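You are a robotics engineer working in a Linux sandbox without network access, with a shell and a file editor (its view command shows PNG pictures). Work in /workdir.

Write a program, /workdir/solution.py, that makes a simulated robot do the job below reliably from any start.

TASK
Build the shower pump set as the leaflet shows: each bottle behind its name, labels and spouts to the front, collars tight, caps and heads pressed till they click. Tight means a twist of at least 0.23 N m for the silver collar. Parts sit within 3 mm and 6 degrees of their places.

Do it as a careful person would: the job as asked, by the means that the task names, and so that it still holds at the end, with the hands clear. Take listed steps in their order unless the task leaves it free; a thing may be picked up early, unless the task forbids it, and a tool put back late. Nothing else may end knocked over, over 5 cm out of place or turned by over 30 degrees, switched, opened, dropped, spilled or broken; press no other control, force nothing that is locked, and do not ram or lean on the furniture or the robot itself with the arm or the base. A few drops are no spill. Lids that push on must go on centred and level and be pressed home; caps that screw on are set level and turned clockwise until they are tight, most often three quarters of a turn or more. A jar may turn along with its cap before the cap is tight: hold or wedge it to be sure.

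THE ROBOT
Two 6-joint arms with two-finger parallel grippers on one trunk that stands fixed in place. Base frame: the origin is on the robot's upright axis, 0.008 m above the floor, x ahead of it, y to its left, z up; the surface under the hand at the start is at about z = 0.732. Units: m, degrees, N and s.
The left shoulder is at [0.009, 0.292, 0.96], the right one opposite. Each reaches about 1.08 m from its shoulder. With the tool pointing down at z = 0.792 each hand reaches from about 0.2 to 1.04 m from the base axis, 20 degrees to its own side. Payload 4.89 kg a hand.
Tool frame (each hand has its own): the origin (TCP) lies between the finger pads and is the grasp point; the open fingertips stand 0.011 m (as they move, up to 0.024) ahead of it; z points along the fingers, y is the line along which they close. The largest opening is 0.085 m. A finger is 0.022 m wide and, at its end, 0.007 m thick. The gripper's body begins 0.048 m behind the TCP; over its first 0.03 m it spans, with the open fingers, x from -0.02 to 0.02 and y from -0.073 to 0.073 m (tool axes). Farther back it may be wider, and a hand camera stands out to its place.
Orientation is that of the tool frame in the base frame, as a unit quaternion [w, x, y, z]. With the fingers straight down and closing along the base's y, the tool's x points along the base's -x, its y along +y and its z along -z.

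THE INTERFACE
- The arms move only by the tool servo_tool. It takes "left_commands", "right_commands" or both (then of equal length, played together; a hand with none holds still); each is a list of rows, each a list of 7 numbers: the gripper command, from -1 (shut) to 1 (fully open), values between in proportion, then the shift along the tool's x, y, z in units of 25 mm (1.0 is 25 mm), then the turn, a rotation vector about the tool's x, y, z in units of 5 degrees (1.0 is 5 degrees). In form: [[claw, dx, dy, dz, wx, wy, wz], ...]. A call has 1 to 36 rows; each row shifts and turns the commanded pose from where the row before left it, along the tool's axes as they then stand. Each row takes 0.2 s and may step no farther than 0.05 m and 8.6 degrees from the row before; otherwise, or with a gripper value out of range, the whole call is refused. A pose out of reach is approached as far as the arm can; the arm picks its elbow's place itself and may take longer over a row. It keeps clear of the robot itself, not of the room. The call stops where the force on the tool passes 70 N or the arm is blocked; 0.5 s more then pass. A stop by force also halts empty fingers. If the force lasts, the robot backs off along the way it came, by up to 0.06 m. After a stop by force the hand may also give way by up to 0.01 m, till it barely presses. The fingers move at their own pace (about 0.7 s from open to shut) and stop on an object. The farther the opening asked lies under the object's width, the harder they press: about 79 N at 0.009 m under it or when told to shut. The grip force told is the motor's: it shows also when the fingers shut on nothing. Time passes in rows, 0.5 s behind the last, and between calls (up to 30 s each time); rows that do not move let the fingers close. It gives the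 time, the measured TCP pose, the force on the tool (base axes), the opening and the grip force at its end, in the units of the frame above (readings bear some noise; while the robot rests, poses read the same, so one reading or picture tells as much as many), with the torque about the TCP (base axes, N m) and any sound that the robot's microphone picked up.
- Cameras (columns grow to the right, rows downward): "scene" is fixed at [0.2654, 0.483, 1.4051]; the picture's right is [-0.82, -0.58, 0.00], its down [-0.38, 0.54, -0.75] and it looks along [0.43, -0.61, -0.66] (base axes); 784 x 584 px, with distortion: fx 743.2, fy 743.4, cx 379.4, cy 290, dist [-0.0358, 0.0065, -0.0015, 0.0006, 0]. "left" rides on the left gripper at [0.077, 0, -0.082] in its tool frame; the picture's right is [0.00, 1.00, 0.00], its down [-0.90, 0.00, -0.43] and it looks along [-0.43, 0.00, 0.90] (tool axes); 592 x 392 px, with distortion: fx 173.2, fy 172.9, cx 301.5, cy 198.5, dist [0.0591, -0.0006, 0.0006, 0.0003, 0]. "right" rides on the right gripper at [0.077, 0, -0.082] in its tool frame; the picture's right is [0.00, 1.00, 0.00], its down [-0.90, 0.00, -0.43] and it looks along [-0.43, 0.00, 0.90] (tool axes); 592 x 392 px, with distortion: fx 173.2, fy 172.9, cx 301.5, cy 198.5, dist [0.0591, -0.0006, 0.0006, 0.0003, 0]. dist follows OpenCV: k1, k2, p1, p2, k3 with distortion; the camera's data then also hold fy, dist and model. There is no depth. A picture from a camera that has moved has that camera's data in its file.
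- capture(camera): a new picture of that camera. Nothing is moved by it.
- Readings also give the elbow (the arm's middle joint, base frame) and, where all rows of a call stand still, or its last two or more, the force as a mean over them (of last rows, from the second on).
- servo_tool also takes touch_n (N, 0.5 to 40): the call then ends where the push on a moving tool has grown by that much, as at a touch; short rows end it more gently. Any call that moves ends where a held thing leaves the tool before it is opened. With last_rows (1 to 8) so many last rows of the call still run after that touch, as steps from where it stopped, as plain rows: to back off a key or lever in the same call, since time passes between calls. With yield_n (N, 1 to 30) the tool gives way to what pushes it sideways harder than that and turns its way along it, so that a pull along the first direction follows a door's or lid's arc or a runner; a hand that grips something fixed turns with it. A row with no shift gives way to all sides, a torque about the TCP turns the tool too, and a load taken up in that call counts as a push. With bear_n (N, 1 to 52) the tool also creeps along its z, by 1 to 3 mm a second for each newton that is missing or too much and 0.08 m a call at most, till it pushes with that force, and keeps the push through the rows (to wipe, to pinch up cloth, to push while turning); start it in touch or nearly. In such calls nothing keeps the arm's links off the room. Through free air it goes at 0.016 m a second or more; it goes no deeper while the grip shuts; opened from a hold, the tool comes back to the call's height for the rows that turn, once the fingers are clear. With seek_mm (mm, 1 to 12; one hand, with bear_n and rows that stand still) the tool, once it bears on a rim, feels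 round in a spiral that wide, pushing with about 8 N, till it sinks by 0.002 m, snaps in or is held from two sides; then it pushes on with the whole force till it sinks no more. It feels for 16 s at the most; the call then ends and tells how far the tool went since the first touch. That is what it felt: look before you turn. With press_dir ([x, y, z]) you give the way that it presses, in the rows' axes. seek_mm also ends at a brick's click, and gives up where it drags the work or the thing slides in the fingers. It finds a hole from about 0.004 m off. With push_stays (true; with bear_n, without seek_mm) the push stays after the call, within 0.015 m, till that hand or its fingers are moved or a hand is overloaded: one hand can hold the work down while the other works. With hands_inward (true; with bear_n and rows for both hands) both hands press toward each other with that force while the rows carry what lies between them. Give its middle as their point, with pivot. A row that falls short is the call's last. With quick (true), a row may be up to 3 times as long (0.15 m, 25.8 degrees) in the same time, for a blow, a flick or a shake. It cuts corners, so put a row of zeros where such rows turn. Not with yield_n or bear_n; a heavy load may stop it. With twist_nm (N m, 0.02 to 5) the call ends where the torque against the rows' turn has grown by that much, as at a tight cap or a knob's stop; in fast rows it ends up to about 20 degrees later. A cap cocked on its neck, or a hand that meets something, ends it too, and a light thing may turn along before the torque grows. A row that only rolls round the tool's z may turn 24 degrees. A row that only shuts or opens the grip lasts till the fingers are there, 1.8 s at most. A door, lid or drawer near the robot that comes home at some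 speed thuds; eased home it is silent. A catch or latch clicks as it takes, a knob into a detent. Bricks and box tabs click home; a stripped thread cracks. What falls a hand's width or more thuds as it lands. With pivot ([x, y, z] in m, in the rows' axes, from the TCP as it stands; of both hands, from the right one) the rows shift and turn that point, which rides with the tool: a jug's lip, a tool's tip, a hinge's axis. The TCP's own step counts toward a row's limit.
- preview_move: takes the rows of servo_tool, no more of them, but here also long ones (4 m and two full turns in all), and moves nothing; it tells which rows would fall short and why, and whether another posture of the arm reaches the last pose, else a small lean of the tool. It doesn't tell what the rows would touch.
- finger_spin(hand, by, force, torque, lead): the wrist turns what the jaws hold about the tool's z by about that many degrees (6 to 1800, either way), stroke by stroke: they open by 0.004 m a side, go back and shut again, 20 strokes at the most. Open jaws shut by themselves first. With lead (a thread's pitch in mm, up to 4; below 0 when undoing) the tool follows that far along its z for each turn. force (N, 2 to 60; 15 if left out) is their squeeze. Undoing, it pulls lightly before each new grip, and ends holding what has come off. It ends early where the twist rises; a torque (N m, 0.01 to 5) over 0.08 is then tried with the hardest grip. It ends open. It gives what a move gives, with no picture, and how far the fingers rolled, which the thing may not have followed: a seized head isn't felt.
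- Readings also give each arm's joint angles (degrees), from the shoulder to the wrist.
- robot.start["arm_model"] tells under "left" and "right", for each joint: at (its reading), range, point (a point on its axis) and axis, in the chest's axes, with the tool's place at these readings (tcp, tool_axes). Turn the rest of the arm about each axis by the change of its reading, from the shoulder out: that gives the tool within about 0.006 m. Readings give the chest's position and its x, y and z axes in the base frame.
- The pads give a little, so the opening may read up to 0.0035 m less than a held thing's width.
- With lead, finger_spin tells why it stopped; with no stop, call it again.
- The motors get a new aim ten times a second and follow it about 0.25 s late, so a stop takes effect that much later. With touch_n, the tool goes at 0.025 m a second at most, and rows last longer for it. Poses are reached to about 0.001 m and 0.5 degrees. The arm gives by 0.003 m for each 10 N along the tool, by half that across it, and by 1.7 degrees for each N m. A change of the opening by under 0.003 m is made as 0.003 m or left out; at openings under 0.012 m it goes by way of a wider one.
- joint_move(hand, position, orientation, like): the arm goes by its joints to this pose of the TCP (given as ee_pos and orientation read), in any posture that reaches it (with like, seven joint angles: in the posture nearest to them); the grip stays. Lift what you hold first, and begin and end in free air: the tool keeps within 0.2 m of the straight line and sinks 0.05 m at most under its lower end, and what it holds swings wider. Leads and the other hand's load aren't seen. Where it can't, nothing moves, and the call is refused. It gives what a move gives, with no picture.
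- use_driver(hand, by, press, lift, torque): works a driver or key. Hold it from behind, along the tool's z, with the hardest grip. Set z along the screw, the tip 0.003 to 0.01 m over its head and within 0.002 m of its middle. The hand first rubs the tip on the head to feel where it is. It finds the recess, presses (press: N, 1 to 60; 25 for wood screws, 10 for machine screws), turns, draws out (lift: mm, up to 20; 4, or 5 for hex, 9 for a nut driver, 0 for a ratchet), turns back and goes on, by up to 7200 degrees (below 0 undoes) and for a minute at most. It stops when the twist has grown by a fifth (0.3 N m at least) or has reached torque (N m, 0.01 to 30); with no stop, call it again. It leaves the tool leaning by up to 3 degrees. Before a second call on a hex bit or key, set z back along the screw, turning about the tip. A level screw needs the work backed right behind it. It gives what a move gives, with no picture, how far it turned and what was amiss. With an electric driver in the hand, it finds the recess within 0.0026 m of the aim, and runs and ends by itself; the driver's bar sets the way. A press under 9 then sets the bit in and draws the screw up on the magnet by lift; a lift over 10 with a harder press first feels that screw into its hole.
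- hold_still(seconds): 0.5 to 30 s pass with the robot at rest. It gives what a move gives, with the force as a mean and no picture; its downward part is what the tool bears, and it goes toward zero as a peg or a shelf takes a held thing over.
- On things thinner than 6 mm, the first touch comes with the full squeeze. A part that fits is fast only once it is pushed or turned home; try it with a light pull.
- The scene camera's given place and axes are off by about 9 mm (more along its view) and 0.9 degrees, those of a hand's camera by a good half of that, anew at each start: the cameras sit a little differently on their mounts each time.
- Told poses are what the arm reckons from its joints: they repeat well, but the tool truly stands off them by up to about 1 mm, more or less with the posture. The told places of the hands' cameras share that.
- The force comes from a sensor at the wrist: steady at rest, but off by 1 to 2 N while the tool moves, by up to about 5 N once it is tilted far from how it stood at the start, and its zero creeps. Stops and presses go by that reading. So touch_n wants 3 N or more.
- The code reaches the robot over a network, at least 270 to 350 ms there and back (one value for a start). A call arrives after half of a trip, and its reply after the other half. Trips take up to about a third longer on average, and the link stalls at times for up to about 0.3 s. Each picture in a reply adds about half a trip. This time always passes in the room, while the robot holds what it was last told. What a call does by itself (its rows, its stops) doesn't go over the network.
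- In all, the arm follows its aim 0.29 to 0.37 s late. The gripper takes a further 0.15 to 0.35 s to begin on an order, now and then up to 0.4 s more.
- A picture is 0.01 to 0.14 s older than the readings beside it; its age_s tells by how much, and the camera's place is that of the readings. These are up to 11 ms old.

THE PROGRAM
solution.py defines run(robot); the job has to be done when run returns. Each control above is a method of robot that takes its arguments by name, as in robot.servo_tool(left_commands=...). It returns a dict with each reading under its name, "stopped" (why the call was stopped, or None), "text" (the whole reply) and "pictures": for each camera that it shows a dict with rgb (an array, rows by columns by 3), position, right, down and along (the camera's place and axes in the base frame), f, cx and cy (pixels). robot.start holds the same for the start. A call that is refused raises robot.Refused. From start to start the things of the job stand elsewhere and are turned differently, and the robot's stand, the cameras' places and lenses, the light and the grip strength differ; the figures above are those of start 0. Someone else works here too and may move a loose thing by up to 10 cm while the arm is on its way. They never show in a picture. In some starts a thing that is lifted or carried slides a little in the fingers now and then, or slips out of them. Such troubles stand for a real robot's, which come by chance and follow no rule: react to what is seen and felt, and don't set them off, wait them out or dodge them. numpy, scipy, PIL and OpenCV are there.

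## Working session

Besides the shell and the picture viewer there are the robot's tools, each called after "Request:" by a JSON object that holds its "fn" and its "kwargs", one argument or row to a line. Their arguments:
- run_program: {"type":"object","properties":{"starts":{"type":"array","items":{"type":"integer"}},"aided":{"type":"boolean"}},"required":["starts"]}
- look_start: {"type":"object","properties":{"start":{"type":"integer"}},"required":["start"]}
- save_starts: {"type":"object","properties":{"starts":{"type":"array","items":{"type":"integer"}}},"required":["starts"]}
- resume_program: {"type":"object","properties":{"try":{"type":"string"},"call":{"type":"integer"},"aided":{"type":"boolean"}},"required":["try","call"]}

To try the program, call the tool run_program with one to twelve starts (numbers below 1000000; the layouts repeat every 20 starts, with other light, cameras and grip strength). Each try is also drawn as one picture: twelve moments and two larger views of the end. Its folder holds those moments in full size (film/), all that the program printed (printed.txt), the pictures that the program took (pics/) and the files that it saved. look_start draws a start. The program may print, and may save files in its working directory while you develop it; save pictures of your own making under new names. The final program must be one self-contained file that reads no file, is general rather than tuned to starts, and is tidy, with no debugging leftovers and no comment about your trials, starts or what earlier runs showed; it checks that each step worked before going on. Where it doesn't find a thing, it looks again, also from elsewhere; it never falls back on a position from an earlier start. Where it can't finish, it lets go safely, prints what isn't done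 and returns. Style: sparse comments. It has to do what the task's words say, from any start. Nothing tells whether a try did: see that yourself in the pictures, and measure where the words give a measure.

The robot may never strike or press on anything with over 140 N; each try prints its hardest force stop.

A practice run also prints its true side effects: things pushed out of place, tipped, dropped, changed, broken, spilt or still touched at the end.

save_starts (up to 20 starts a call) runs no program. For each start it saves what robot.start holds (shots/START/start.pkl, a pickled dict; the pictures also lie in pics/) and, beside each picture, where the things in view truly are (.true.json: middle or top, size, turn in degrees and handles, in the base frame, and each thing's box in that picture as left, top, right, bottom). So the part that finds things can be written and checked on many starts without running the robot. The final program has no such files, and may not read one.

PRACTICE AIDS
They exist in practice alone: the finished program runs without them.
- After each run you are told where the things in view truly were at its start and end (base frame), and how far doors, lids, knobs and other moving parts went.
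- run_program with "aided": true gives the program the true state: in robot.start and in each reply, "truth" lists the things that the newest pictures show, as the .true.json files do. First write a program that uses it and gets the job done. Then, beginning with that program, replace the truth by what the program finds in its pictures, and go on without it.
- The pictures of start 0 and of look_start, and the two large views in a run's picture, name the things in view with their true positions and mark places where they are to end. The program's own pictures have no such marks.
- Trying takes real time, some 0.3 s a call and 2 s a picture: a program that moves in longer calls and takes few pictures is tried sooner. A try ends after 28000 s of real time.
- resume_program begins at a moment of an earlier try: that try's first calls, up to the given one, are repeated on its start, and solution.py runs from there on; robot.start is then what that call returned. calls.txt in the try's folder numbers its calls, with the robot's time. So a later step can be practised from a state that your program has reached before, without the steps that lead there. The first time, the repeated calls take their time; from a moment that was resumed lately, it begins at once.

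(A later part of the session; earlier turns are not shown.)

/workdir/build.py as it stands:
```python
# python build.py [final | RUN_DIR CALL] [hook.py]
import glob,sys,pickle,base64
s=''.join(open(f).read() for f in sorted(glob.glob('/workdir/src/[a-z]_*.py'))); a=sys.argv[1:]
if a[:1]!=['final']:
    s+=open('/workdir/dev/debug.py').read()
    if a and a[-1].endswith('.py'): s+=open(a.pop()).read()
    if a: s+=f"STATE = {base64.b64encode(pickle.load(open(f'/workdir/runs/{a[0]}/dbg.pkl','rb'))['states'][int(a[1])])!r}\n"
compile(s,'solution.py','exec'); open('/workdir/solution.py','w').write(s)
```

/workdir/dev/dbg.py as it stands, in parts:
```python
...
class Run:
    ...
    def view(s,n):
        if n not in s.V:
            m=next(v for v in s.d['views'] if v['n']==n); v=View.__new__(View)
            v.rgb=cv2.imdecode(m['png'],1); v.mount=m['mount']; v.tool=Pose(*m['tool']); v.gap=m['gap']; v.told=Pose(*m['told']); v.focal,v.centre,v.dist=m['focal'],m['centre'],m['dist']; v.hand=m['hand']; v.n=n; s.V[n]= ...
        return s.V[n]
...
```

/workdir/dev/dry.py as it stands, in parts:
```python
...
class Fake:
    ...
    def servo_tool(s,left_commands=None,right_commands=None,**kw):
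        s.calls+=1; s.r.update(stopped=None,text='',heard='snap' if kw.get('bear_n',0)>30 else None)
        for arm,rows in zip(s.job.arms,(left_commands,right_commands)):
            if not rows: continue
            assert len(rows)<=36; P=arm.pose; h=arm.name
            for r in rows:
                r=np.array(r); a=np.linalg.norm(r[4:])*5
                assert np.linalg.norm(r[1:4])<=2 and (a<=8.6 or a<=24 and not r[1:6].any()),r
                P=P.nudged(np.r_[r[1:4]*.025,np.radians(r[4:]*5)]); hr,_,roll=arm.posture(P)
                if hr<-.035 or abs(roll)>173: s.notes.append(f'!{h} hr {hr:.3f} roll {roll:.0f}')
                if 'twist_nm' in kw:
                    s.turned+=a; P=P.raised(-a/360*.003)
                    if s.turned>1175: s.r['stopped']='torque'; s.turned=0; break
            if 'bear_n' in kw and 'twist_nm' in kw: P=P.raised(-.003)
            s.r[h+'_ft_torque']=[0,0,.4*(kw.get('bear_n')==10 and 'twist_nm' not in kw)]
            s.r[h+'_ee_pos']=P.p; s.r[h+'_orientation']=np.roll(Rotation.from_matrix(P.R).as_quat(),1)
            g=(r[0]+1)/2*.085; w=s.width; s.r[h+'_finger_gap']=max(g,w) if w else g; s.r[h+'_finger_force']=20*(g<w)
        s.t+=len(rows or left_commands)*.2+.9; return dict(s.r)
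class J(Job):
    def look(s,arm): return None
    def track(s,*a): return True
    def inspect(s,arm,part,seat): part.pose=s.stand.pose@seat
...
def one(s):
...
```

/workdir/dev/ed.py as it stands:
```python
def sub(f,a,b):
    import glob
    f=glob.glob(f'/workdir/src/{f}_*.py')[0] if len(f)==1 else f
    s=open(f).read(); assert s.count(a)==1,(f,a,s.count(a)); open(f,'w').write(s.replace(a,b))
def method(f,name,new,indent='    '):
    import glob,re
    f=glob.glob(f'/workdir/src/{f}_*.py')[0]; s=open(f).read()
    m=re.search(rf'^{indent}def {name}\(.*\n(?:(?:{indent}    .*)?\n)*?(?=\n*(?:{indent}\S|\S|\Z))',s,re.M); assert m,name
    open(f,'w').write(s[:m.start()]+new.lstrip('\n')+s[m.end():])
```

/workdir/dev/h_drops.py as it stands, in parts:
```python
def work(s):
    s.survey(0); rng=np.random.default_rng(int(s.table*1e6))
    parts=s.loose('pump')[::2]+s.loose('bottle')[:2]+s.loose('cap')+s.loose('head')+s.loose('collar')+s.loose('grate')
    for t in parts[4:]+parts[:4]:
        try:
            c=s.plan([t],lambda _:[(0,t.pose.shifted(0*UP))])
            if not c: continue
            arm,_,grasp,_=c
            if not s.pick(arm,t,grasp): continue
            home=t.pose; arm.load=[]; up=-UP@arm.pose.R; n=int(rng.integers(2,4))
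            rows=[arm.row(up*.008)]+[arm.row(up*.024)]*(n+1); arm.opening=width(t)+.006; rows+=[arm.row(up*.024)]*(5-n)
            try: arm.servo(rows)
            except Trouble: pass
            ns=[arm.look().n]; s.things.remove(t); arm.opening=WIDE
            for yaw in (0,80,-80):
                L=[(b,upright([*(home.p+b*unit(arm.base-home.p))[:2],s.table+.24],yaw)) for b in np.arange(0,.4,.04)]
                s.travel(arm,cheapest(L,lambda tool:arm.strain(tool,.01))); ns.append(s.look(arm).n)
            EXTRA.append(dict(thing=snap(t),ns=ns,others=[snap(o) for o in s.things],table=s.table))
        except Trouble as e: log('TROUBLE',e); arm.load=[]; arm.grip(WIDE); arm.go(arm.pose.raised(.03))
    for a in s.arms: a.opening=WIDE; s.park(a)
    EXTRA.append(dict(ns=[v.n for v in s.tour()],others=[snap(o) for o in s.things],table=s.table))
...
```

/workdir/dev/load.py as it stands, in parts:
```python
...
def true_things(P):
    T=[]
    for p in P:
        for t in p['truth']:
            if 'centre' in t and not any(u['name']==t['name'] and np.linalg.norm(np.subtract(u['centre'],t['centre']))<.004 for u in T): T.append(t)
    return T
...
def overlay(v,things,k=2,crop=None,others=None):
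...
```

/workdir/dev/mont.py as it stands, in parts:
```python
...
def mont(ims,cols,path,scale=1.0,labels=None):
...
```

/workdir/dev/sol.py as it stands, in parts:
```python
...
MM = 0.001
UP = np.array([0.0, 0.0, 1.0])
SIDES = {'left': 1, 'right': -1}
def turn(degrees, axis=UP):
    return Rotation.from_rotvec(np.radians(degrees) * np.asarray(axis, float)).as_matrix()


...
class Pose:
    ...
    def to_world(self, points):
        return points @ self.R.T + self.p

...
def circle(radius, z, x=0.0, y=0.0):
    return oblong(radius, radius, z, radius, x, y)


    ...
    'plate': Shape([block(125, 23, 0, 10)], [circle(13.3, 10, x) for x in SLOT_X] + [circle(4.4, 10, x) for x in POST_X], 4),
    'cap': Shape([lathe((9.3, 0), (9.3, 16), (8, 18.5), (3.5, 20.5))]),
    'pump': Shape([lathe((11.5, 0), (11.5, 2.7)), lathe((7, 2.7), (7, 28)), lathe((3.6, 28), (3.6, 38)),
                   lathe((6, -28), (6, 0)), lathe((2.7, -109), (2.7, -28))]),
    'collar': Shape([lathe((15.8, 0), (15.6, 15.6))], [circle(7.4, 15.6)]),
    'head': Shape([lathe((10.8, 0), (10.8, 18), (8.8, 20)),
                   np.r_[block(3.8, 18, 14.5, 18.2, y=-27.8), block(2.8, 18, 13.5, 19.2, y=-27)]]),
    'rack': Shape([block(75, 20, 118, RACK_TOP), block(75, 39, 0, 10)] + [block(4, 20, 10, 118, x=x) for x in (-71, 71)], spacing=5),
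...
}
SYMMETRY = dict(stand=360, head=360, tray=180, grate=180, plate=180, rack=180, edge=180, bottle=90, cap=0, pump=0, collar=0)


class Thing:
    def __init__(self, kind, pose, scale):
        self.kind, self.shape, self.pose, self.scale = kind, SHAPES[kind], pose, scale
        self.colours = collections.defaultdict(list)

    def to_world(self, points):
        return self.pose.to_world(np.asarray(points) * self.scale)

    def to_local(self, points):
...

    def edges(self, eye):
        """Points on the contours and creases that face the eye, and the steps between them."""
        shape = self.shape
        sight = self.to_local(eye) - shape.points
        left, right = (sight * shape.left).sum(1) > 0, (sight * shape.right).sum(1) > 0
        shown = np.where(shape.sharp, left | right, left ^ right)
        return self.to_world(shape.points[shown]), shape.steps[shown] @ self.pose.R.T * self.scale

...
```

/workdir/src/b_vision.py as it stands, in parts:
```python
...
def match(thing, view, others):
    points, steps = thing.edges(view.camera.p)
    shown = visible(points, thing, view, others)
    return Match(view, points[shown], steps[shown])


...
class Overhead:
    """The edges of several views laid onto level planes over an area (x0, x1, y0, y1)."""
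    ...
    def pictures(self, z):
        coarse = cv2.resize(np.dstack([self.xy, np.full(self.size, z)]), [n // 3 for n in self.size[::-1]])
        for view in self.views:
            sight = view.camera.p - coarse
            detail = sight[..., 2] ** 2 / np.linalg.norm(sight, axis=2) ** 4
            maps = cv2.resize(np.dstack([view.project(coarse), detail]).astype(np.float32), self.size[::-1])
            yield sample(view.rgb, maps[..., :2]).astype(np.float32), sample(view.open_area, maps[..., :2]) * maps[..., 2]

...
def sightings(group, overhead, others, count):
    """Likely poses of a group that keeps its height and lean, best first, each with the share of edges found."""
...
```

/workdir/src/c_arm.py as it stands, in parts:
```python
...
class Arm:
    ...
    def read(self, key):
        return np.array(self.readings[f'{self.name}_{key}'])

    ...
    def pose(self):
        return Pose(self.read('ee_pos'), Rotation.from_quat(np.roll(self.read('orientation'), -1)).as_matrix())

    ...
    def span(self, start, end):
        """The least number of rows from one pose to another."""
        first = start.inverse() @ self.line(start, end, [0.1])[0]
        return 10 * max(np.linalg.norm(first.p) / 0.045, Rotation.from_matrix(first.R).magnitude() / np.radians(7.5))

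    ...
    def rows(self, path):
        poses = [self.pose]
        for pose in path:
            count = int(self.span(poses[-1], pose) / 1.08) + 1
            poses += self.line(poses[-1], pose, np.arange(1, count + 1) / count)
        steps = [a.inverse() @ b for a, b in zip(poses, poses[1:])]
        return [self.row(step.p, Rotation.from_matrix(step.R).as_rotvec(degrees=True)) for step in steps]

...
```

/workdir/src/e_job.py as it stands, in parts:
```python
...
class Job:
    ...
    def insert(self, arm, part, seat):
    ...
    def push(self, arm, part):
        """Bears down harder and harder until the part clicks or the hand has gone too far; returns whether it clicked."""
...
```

```bash
cd /workdir && cat > /tmp/e5.py <<'E'
import sys; sys.path.insert(0,'/workdir/dev')
from ed import *
sub('c',"count = int(self.span(poses[-1], pose) / 1.08) + 1","count = int(max(self.span(poses[-1], pose) / 1.08, (poses[-1].p[2] - pose.p[2]) / SINK)) + 1")
sub('c','GIVE =',"SINK = 8 * MM  # the most in one row, so that a force stop comes in time\nGIVE =")
sub('/workdir/dev/h_drops.py',"up=-UP@arm.pose.R","up=UP@arm.pose.R")
sub('/workdir/dev/dry.py',"                if hr<-.035","                assert P.p[2]>s.job.table+.005,'below the table'\n                if hr<-.035")
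sub('/workdir/dev/dry.py',"    def track(s,*a)","    def push(s,*a): s.readings['sounds'].append('snap'); return True\n    def track(s,*a)")
E
python /tmp/e5.py; cat > /tmp/t.py <<'E'
import sys; sys.path.insert(0,'/workdir/dev')
import dry; from dry import *
one(20)
g=dict(vars(sol),EXTRA=[],snap=lambda t:0,log=print); exec(open('dev/h_drops.py').read(),g)
N=types.SimpleNamespace(n=0); J.survey=lambda s,b:0; J.look=lambda s,a:N
def look(a): print(round(a.pose.p[2],2),end=' '); return N
sol.Arm.look=look; one(32)
E
OMP_NUM_THREADS=1 python /tmp/t.py && python build.py dev/h_drops.py
```

```text
20 traL graL staL botL botL botL plaL capL capR pumR pumR pumR colL colL colL heaR heaR heaR | sim 745s calls 257 cpu 25
0.77 0.92 0.77 0.92 0.76 0.92 0.76 0.92 0.76 0.92 0.77 0.92 0.77 0.92 0.77 0.92 0.77 0.92 0.89 1.04 0.89 1.04 0.86 1.01 0.86 1.01 1.02 1.02 1.02 1.02 1.02 1.02 1.02 1.02 1.02 1.02 1.02 1.02 32 capR capL heaR heaR heaR colL colL colL graR pumR pumR botL botL | sim 443s calls 119 cpu 10
```

Request:
{"fn": "run_program", "kwargs": {
  "starts": [60,64,68,69,71,72],
  "aided": true
}}

```text
start 60: the program ran to its end; ended at 578 s after 216 calls; force stops 0; side effects: none; picture: runs/021_start60/film.png
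truly, at the start (base frame, m): pump stand middle [0.683, -0.176, 0.8], turned -97.0 degrees; black drip tray middle [0.54, -0.152, 0.74], turned -97.0 degrees; drip grate middle [0.442, -0.187, 0.744], turned 110.0 degrees; shampoo refill bottle middle [0.758, 0.195, 0.795], turned -87.0 degrees; white pump middle [0.736, -0.392, 0.823], turned -115.0 degrees; conditioner refill bottle middle [0.761, -0.009, 0.795], turned -94.0 degrees; white pump middle [0.717, -0.434, 0.823], turned -115.0 degrees; body wash refill bottle middle [0.76, 0.1, 0.795], turned -128.0 degrees; white pump middle [0.698, -0.475, 0.823], turned -115.0 degrees; bamboo top plate middle [0.516, 0.093, 0.737], turned 120.0 degrees; silver collar middle [0.696, 0.015, 0.74], turned -84.0 degrees; black pump head middle [0.567, -0.339, 0.742], turned -56.0 degrees; silver collar middle [0.644, 0.051, 0.74], turned -96.0 degrees; black pump head middle [0.543, -0.393, 0.742], turned -89.0 degrees; silver collar middle [0.672, 0.119, 0.74], turned 11.0 degrees; black pump head middle [0.582, -0.473, 0.742], turned -129.0 degrees
truly, at the end (base frame, m): pump stand middle [0.683, -0.176, 0.8], turned -97.0 degrees; black drip tray middle [0.54, -0.152, 0.74], turned -97.0 degrees; drip grate middle [0.45, -0.183, 0.744], turned 110.0 degrees; shampoo refill bottle middle [0.846, 0.19, 0.756], turned -114.0 degrees; white pump middle [0.736, -0.392, 0.823], turned -114.0 degrees; conditioner refill bottle middle [0.762, -0.009, 0.795], turned -94.0 degrees; white pump middle [0.717, -0.434, 0.823], turned -114.0 degrees; body wash refill bottle middle [0.609, 0.073, 0.756], turned 163.0 degrees; white pump middle [0.697, -0.475, 0.823], turned -115.0 degrees; bamboo top plate middle [0.514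, 0.092, 0.737], turned 119.0 degrees; silver collar middle [0.718, -0.037, 0.748], turned -162.0 degrees; black pump head middle [0.568, -0.31, 0.74], turned -160.0 degrees; silver collar middle [0.591, 0.033, 0.74], turned -64.0 degrees; black pump head middle [0.647, -0.338, 0.742], turned -50.0 degrees; silver collar middle [0.671, 0.122, 0.74], turned 10.0 degrees; black pump head middle [0.664, -0.436, 0.746], turned 23.0 degrees

start 64: the program ran to its end; ended at 602 s after 228 calls; force stops 0; side effects: none; picture: runs/021_start64/film.png
truly, at the start (base frame, m): pump stand middle [0.746, -0.074, 0.807], turned -89.0 degrees; black drip tray middle [0.545, -0.105, 0.744], turned -33.0 degrees; drip grate middle [0.493, -0.279, 0.748], turned 19.0 degrees; shampoo refill bottle middle [0.813, 0.314, 0.801], turned -70.0 degrees; white pump middle [0.811, -0.271, 0.831], turned -94.0 degrees; conditioner refill bottle middle [0.825, 0.109, 0.801], turned -107.0 degrees; white pump middle [0.807, -0.319, 0.831], turned -94.0 degrees; body wash refill bottle middle [0.806, 0.233, 0.801], turned -114.0 degrees; white pump middle [0.803, -0.366, 0.831], turned -94.0 degrees; bamboo top plate middle [0.543, 0.231, 0.741], turned -92.0 degrees; silver collar middle [0.752, 0.103, 0.744], turned -111.0 degrees; black pump head middle [0.694, -0.25, 0.746], turned 111.0 degrees; silver collar middle [0.608, 0.039, 0.744], turned -120.0 degrees; black pump head middle [0.667, -0.299, 0.746], turned -94.0 degrees; silver collar middle [0.655, 0.107, 0.744], turned 82.0 degrees; black pump head middle [0.634, -0.367, 0.746], turned 152.0 degrees
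truly, at the end (base frame, m):

start 68: the program ran to its end; ended at 624 s after 231 calls; force stops 0; side effects: none; picture: runs/021_start68/film.png
truly, at the start (base frame, m): pump stand middle [0.74, -0.079, 0.795], turned -97.0 degrees; black drip tray middle [0.55, -0.096, 0.739], turned 18.0 degrees; drip grate middle [0.42, -0.229, 0.742], turned 2.0 degrees; shampoo refill bottle middle [0.799, 0.263, 0.79], turned -80.0 degrees; white pump middle [0.747, -0.274, 0.817], turned -96.0 degrees; conditioner refill bottle middle [0.747, 0.084, 0.79], turned -6.0 degrees; white pump middle [0.742, -0.317, 0.817], turned -96.0 degrees; body wash refill bottle middle [0.83, 0.186, 0.79], turned 166.0 degrees; white pump middle [0.738, -0.36, 0.817], turned -96.0 degrees; bamboo top plate middle [0.604, 0.149, 0.735], turned -102.0 degrees; silver collar middle [0.681, 0.089, 0.738], turned -84.0 degrees; black pump head middle [0.573, -0.195, 0.74], turned -124.0 degrees; silver collar middle [0.769, 0.186, 0.738], turned -27.0 degrees; black pump head middle [0.65, -0.245, 0.74], turned -57.0 degrees; silver collar middle [0.694, 0.218, 0.738], turned 57.0 degrees; black pump head middle [0.63, -0.378, 0.74], turned -176.0 degrees
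truly, at the end (base frame, m): pump stand middle [0.74, -0.079, 0.795], turned -97.0 degrees; black drip tray middle [0.55, -0.096, 0.739], turned 18.0 degrees; drip grate middle [0.421, -0.225, 0.742], turned 2.0 degrees; shampoo refill bottle middle [0.682, 0.259, 0.76], turned -86.0 degrees; white pump middle [0.747, -0.274, 0.817], turned -82.0 degrees; conditioner refill bottle middle [0.858, 0.097, 0.754], turned -165.0 degrees; white pump middle [0.743, -0.317, 0.817], turned -97.0 degrees; body wash refill bottle middle [0.83, 0.186, 0.79], turned 166.0 degrees; white pump middle [0.738, -0.36, 0.817], turned -89.0 degrees; bamboo top plate middle [0.604, 0.149, 0.735], turned -102.0 degrees; silver collar middle [0.722, 0.084, 0.738], turned 18.0 degrees; black pump head middle [0.652, -0.111, 0.74], turned -41.0 degrees; black pump head middle [0.657, -0.183, 0.74], turned 168.0 degrees; silver collar middle [0.694, 0.214, 0.738], turned 58.0 degrees; black pump head middle [0.684, -0.307, 0.74], turned -31.0 degrees; post cap middle [0.726, -0.433, 0.74], turned -112.0 degrees

start 69: the program ran to its end; ended at 608 s after 221 calls; force stops 0; side effects: none; picture: runs/021_start69/film.png
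truly, at the start (base frame, m): pump stand middle [0.697, -0.04, 0.807], turned -137.0 degrees; black drip tray middle [0.497, -0.081, 0.752], turned -79.0 degrees; drip grate middle [0.419, -0.268, 0.755], turned -35.0 degrees; shampoo refill bottle middle [0.679, 0.336, 0.802], turned -178.0 degrees; white pump middle [0.769, -0.249, 0.828], turned -66.0 degrees; conditioner refill bottle middle [0.777, 0.152, 0.802], turned -69.0 degrees; white pump middle [0.786, -0.288, 0.828], turned -66.0 degrees; body wash refill bottle middle [0.695, 0.248, 0.802], turned -90.0 degrees; white pump middle [0.803, -0.326, 0.828], turned -66.0 degrees; bamboo top plate middle [0.433, 0.191, 0.748], turned -151.0 degrees; silver collar middle [0.522, 0.066, 0.751], turned -75.0 degrees; black pump head middle [0.582, -0.226, 0.753], turned -117.0 degrees; silver collar middle [0.677, 0.122, 0.751], turned -71.0 degrees; black pump head middle [0.669, -0.286, 0.753], turned -91.0 degrees; silver collar middle [0.631, 0.215, 0.751], turned -110.0 degrees; black pump head middle [0.676, -0.349, 0.753], turned -135.0 degrees
truly, at the end (base frame, m):

start 71: the program ran to its end; ended at 572 s after 224 calls; force stops 0; side effects: none; picture: runs/021_start71/film.png
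truly, at the start (base frame, m): pump stand middle [0.666, 0.028, 0.813], turned -87.0 degrees; black drip tray middle [0.793, 0.013, 0.754], turned -97.0 degrees; drip grate middle [0.47, -0.286, 0.758], turned 51.0 degrees; shampoo refill bottle middle [0.794, 0.416, 0.808], turned -58.0 degrees; white pump middle [0.729, -0.177, 0.836], turned -72.0 degrees; conditioner refill bottle middle [0.762, 0.248, 0.808], turned -61.0 degrees; white pump middle [0.743, -0.22, 0.836], turned -72.0 degrees; body wash refill bottle middle [0.683, 0.345, 0.808], turned -34.0 degrees; white pump middle [0.756, -0.263, 0.836], turned -72.0 degrees; bamboo top plate middle [0.405, 0.303, 0.751], turned 50.0 degrees; silver collar middle [0.665, 0.245, 0.754], turned -94.0 degrees; black pump head middle [0.492, -0.072, 0.756], turned -103.0 degrees; silver collar middle [0.549, 0.243, 0.754], turned -65.0 degrees; black pump head middle [0.623, -0.186, 0.756], turned -68.0 degrees; silver collar middle [0.58, 0.322, 0.754], turned -99.0 degrees; black pump head middle [0.528, -0.128, 0.756], turned -67.0 degrees
truly, at the end (base frame, m): pump stand middle [0.666, 0.028, 0.813], turned -87.0 degrees; black drip tray middle [0.793, 0.013, 0.754], turned -97.0 degrees; drip grate middle [0.464, -0.281, 0.757], turned 50.0 degrees; shampoo refill bottle middle [0.866, 0.537, 0.77], turned 135.0 degrees; white pump middle [0.729, -0.176, 0.836], turned -85.0 degrees; conditioner refill bottle middle [0.636, 0.246, 0.77], turned -83.0 degrees; white pump middle [0.742, -0.22, 0.836], turned -72.0 degrees; body wash refill bottle middle [0.684, 0.346, 0.808], turned -35.0 degrees; white pump middle [0.756, -0.264, 0.836], turned -73.0 degrees; bamboo top plate middle [0.405, 0.303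, 0.751], turned 50.0 degrees; silver collar middle [0.792, 0.192, 0.762], turned 170.0 degrees; black pump head middle [0.475, -0.09, 0.754], turned -49.0 degrees; silver collar middle [0.519, 0.278, 0.754], turned 136.0 degrees; black pump head middle [0.611, -0.159, 0.754], turned 40.0 degrees; silver collar middle [0.667, 0.309, 0.754], turned -104.0 degrees; black pump head middle [0.571, -0.101, 0.754], turned 66.0 degrees

start 72: the program ran to its end; ended at 585 s after 228 calls; force stops 0; side effects: none; picture: runs/021_start72/film.png
truly, at the start (base frame, m): pump stand middle [0.766, -0.197, 0.802], turned 75.0 degrees; black drip tray middle [0.554, -0.218, 0.745], turned 53.0 degrees; drip grate middle [0.422, -0.417, 0.748], turned 41.0 degrees; shampoo refill bottle middle [0.85, 0.078, 0.796], turned -102.0 degrees; white pump middle [0.761, -0.417, 0.823], turned -111.0 degrees; conditioner refill bottle middle [0.743, -0.015, 0.796], turned -119.0 degrees; white pump middle [0.746, -0.458, 0.823], turned -111.0 degrees; body wash refill bottle middle [0.779, 0.076, 0.796], turned -104.0 degrees; white pump middle [0.73, -0.498, 0.823], turned -111.0 degrees; bamboo top plate middle [0.513, 0.165, 0.742], turned -109.0 degrees; silver collar middle [0.665, -0.049, 0.745], turned -63.0 degrees; black pump head middle [0.565, -0.345, 0.747], turned -82.0 degrees; silver collar middle [0.657, 0.028, 0.745], turned -98.0 degrees; black pump head middle [0.644, -0.387, 0.747], turned -93.0 degrees; silver collar middle [0.65, 0.131, 0.745], turned 14.0 degrees; black pump head middle [0.614, -0.474, 0.747], turned -81.0 degrees
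truly, at the end (base frame, m):
```

```bash
cd /workdir && python build.py; cat > /tmp/t.py <<'E'
import sys; sys.path.insert(0,'/workdir/dev')
from dbg import *
ims=[]
for s in (60,64,68,69,71,72):
    R=Run(f'021_start{s}'); X=R.d['extra'][-1]; V=[R.view(n) for n in X['ns']]
    Overhead.STEP=.0016; O=Overhead(V,(.35,1.02,-.62,.6)); a=b=0
    for f,w in O.pictures(X['table']+.012): w=w**3; a=a+f*w[...,None]; b=b+w[...,None]+1e-9
    ims.append((a/b).astype('u1')[::-1,::-1].copy())
    if s==60:
        T=true_things([dict(truth=R.d['truth'][n]) for n in X['ns']]); print([t for t in T if 'head' in t['name']][0]); print({t['name'] for t in T})
mont(ims,2,'pics/m.png')
E
OMP_NUM_THREADS=1 python /tmp/t.py
```

```text
{'name': 'black pump head', 'centre': [0.568, -0.31, 0.74], 'size': [0.022, 0.058, 0.02], 'yaw': -160.0, 'tilt': 90, 'foot_top_z': [0.725, 0.756]}
{'body wash refill bottle', 'shampoo refill bottle', 'conditioner refill bottle', 'white pump', 'bamboo top plate', 'black drip tray', 'drip grate', 'silver collar', 'post cap', 'black pump head', 'pump stand'}
```

View /workdir/pics/m.png

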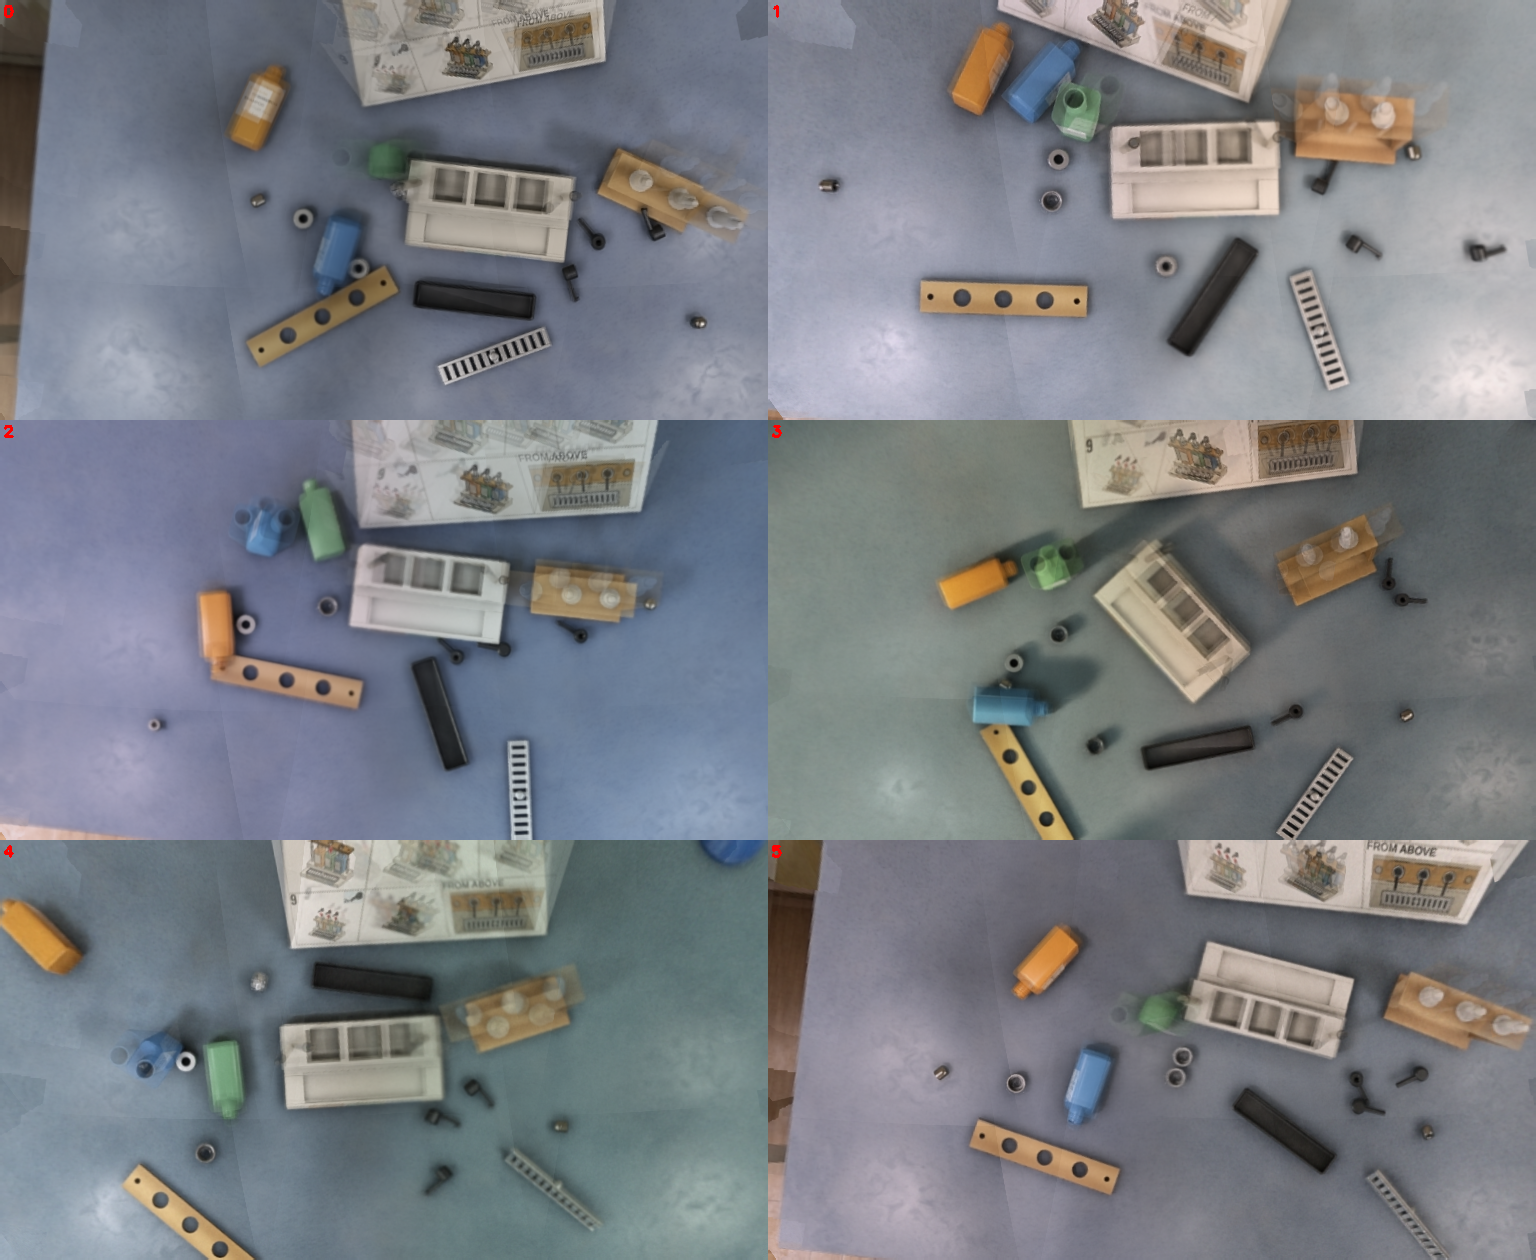

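```bash
cd /workdir && cat > /tmp/t.py <<'E'
import sys; sys.path.insert(0,'/workdir/dev')
from dbg import *
import collections
C=collections.defaultdict(collections.Counter)
for s in (60,64,68,69,71,72):
    R=Run(f'021_start{s}'); X=R.d['extra'][-1]
    for t in true_things([dict(truth=R.d['truth'][n]) for n in X['ns']]): C[t['name'].split()[-1]][t.get('tilt',0)]+=1
for k in C: print(k,sorted(C[k].items()))
E
OMP_NUM_THREADS=1 python /tmp/t.py
```

```text
stand [(0, 3)]
tray [(0, 3)]
grate [(0, 2), (123, 1)]
bottle [(0, 3), (84, 1), (90, 5)]
pump [(0, 9)]
plate [(0, 3)]
collar [(0, 4), (90, 2), (180, 3)]
head [(0, 1), (90, 5), (180, 3)]
cap [(87, 1)]
```

```bash
cd /workdir && cat > /tmp/e6.py <<'E'
import sys; sys.path.insert(0,'/workdir/dev')
from ed import *
sub('a',"UP = np.array([0.0, 0.0, 1.0])","X, Y, UP = np.eye(3)")
sub('a',"(3.5, 20.5))]),","(3.5, 20.5))], [circle(3.6, 0)[::-1]]),")
sub('a',"[circle(7.4, 15.6)]","[circle(7.4, 15.6), circle(12.7, 0)[::-1]]")
sub('a',"y=-27)]]),","y=-27)]], [circle(3.7, 0)[::-1]]),")
sub('a',"pump=0, collar=0)\n","""pump=0, collar=0)
# The ways in which a part that has fallen may lie.
RESTS = {
    'grate': [turn(123, X)],
    'bottle': [turn(90, X)],
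    'cap': [turn(88, X), turn(180, X)],
    'pump': [turn(85.5, X), turn(100, X)],
    'collar': [turn(90, X), turn(180, X)],
    'head': [turn(9, X) @ turn(90, Y), turn(9, X) @ turn(-90, Y), turn(180, Y)],
}
""")
sub('a','''    def edges(self, eye):''','''    def resting(self, position, R, z):
        """The pose in which its middle is over a position and its lowest point at a height."""
        middle, low = R @ self.shape.middle * self.scale, (self.shape.corners @ R[2]).min() * self.scale
        return Pose([*(position - middle)[:2], z - low], R)

    def edges(self, eye):''')
E
python /tmp/e6.py; cat > dev/t_lost.py <<'E'
from dbg import *
def identify(thing,views,others,table,area):
    overhead=Overhead(views,area); found=[]
    for R in [turn(0)]*(thing.kind!='pump')+RESTS.get(thing.kind,[]):
        t=Thing(thing.kind,thing.resting(thing.pose.p,R,table),thing.scale)
        for shown,pose in sightings([t],overhead,others,3): found.append((shown,pose))
    return sorted(found,key=lambda f:-f[0])
def one(s):
    R=Run(f'021_start{s}'); ims=[]
    for E in R.d['extra'][:-1]:
        k,p,Q,c=E['thing']
        if k=='pump': continue
        t0=time.time(); th=Thing(k,Pose(p,Q),c); O=[Thing(k,Pose(p,Q),c) for k,p,Q,c in E['others']]; V=[R.view(n) for n in E['ns'][1:]]
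        F=identify(th,V,O+getattr(R,'old',[]),E['table'],(p[0]-.25,p[0]+.25,p[1]-.25,p[1]+.25)); th.pose=F[0][1]; m=th.to_world(th.shape.middle)
        if F[0][0]>.3: R.old=getattr(R,'old',[])+[th]
        near=lambda f:np.linalg.norm((f[1].to_world(th.shape.middle)-m)[:2])<.03
        v=min(V,key=lambda v:-match(th,v,O).weight.sum()); r=25 if k in('cap','collar','head') else 75
        ims.append((overlay(v,[th],75//r*1,(m,r),O),f"{F[0][1].tilt:.0f} {F[0][0]*100:.0f}/{max([0]+[f[0] for f in F if near(f) and abs(f[1].tilt-th.pose.tilt)>9])*100:.0f}/{max([0]+[f[0] for f in F if not near(f)])*100:.0f}"))
    return ims
if __name__=='__main__':
    import multiprocessing as mp; cv2.setNumThreads(1); I=sum(mp.Pool(2).map(one,(60,64,68,69,71,72),1),[])
    mont([i for i,_ in I],11,'pics/m.png',labels=[l for _,l in I])
E
time OMP_NUM_THREADS=1 python dev/t_lost.py
```

```text
real	0m20.729s
user	0m39.629s
sys	0m0.455s
```

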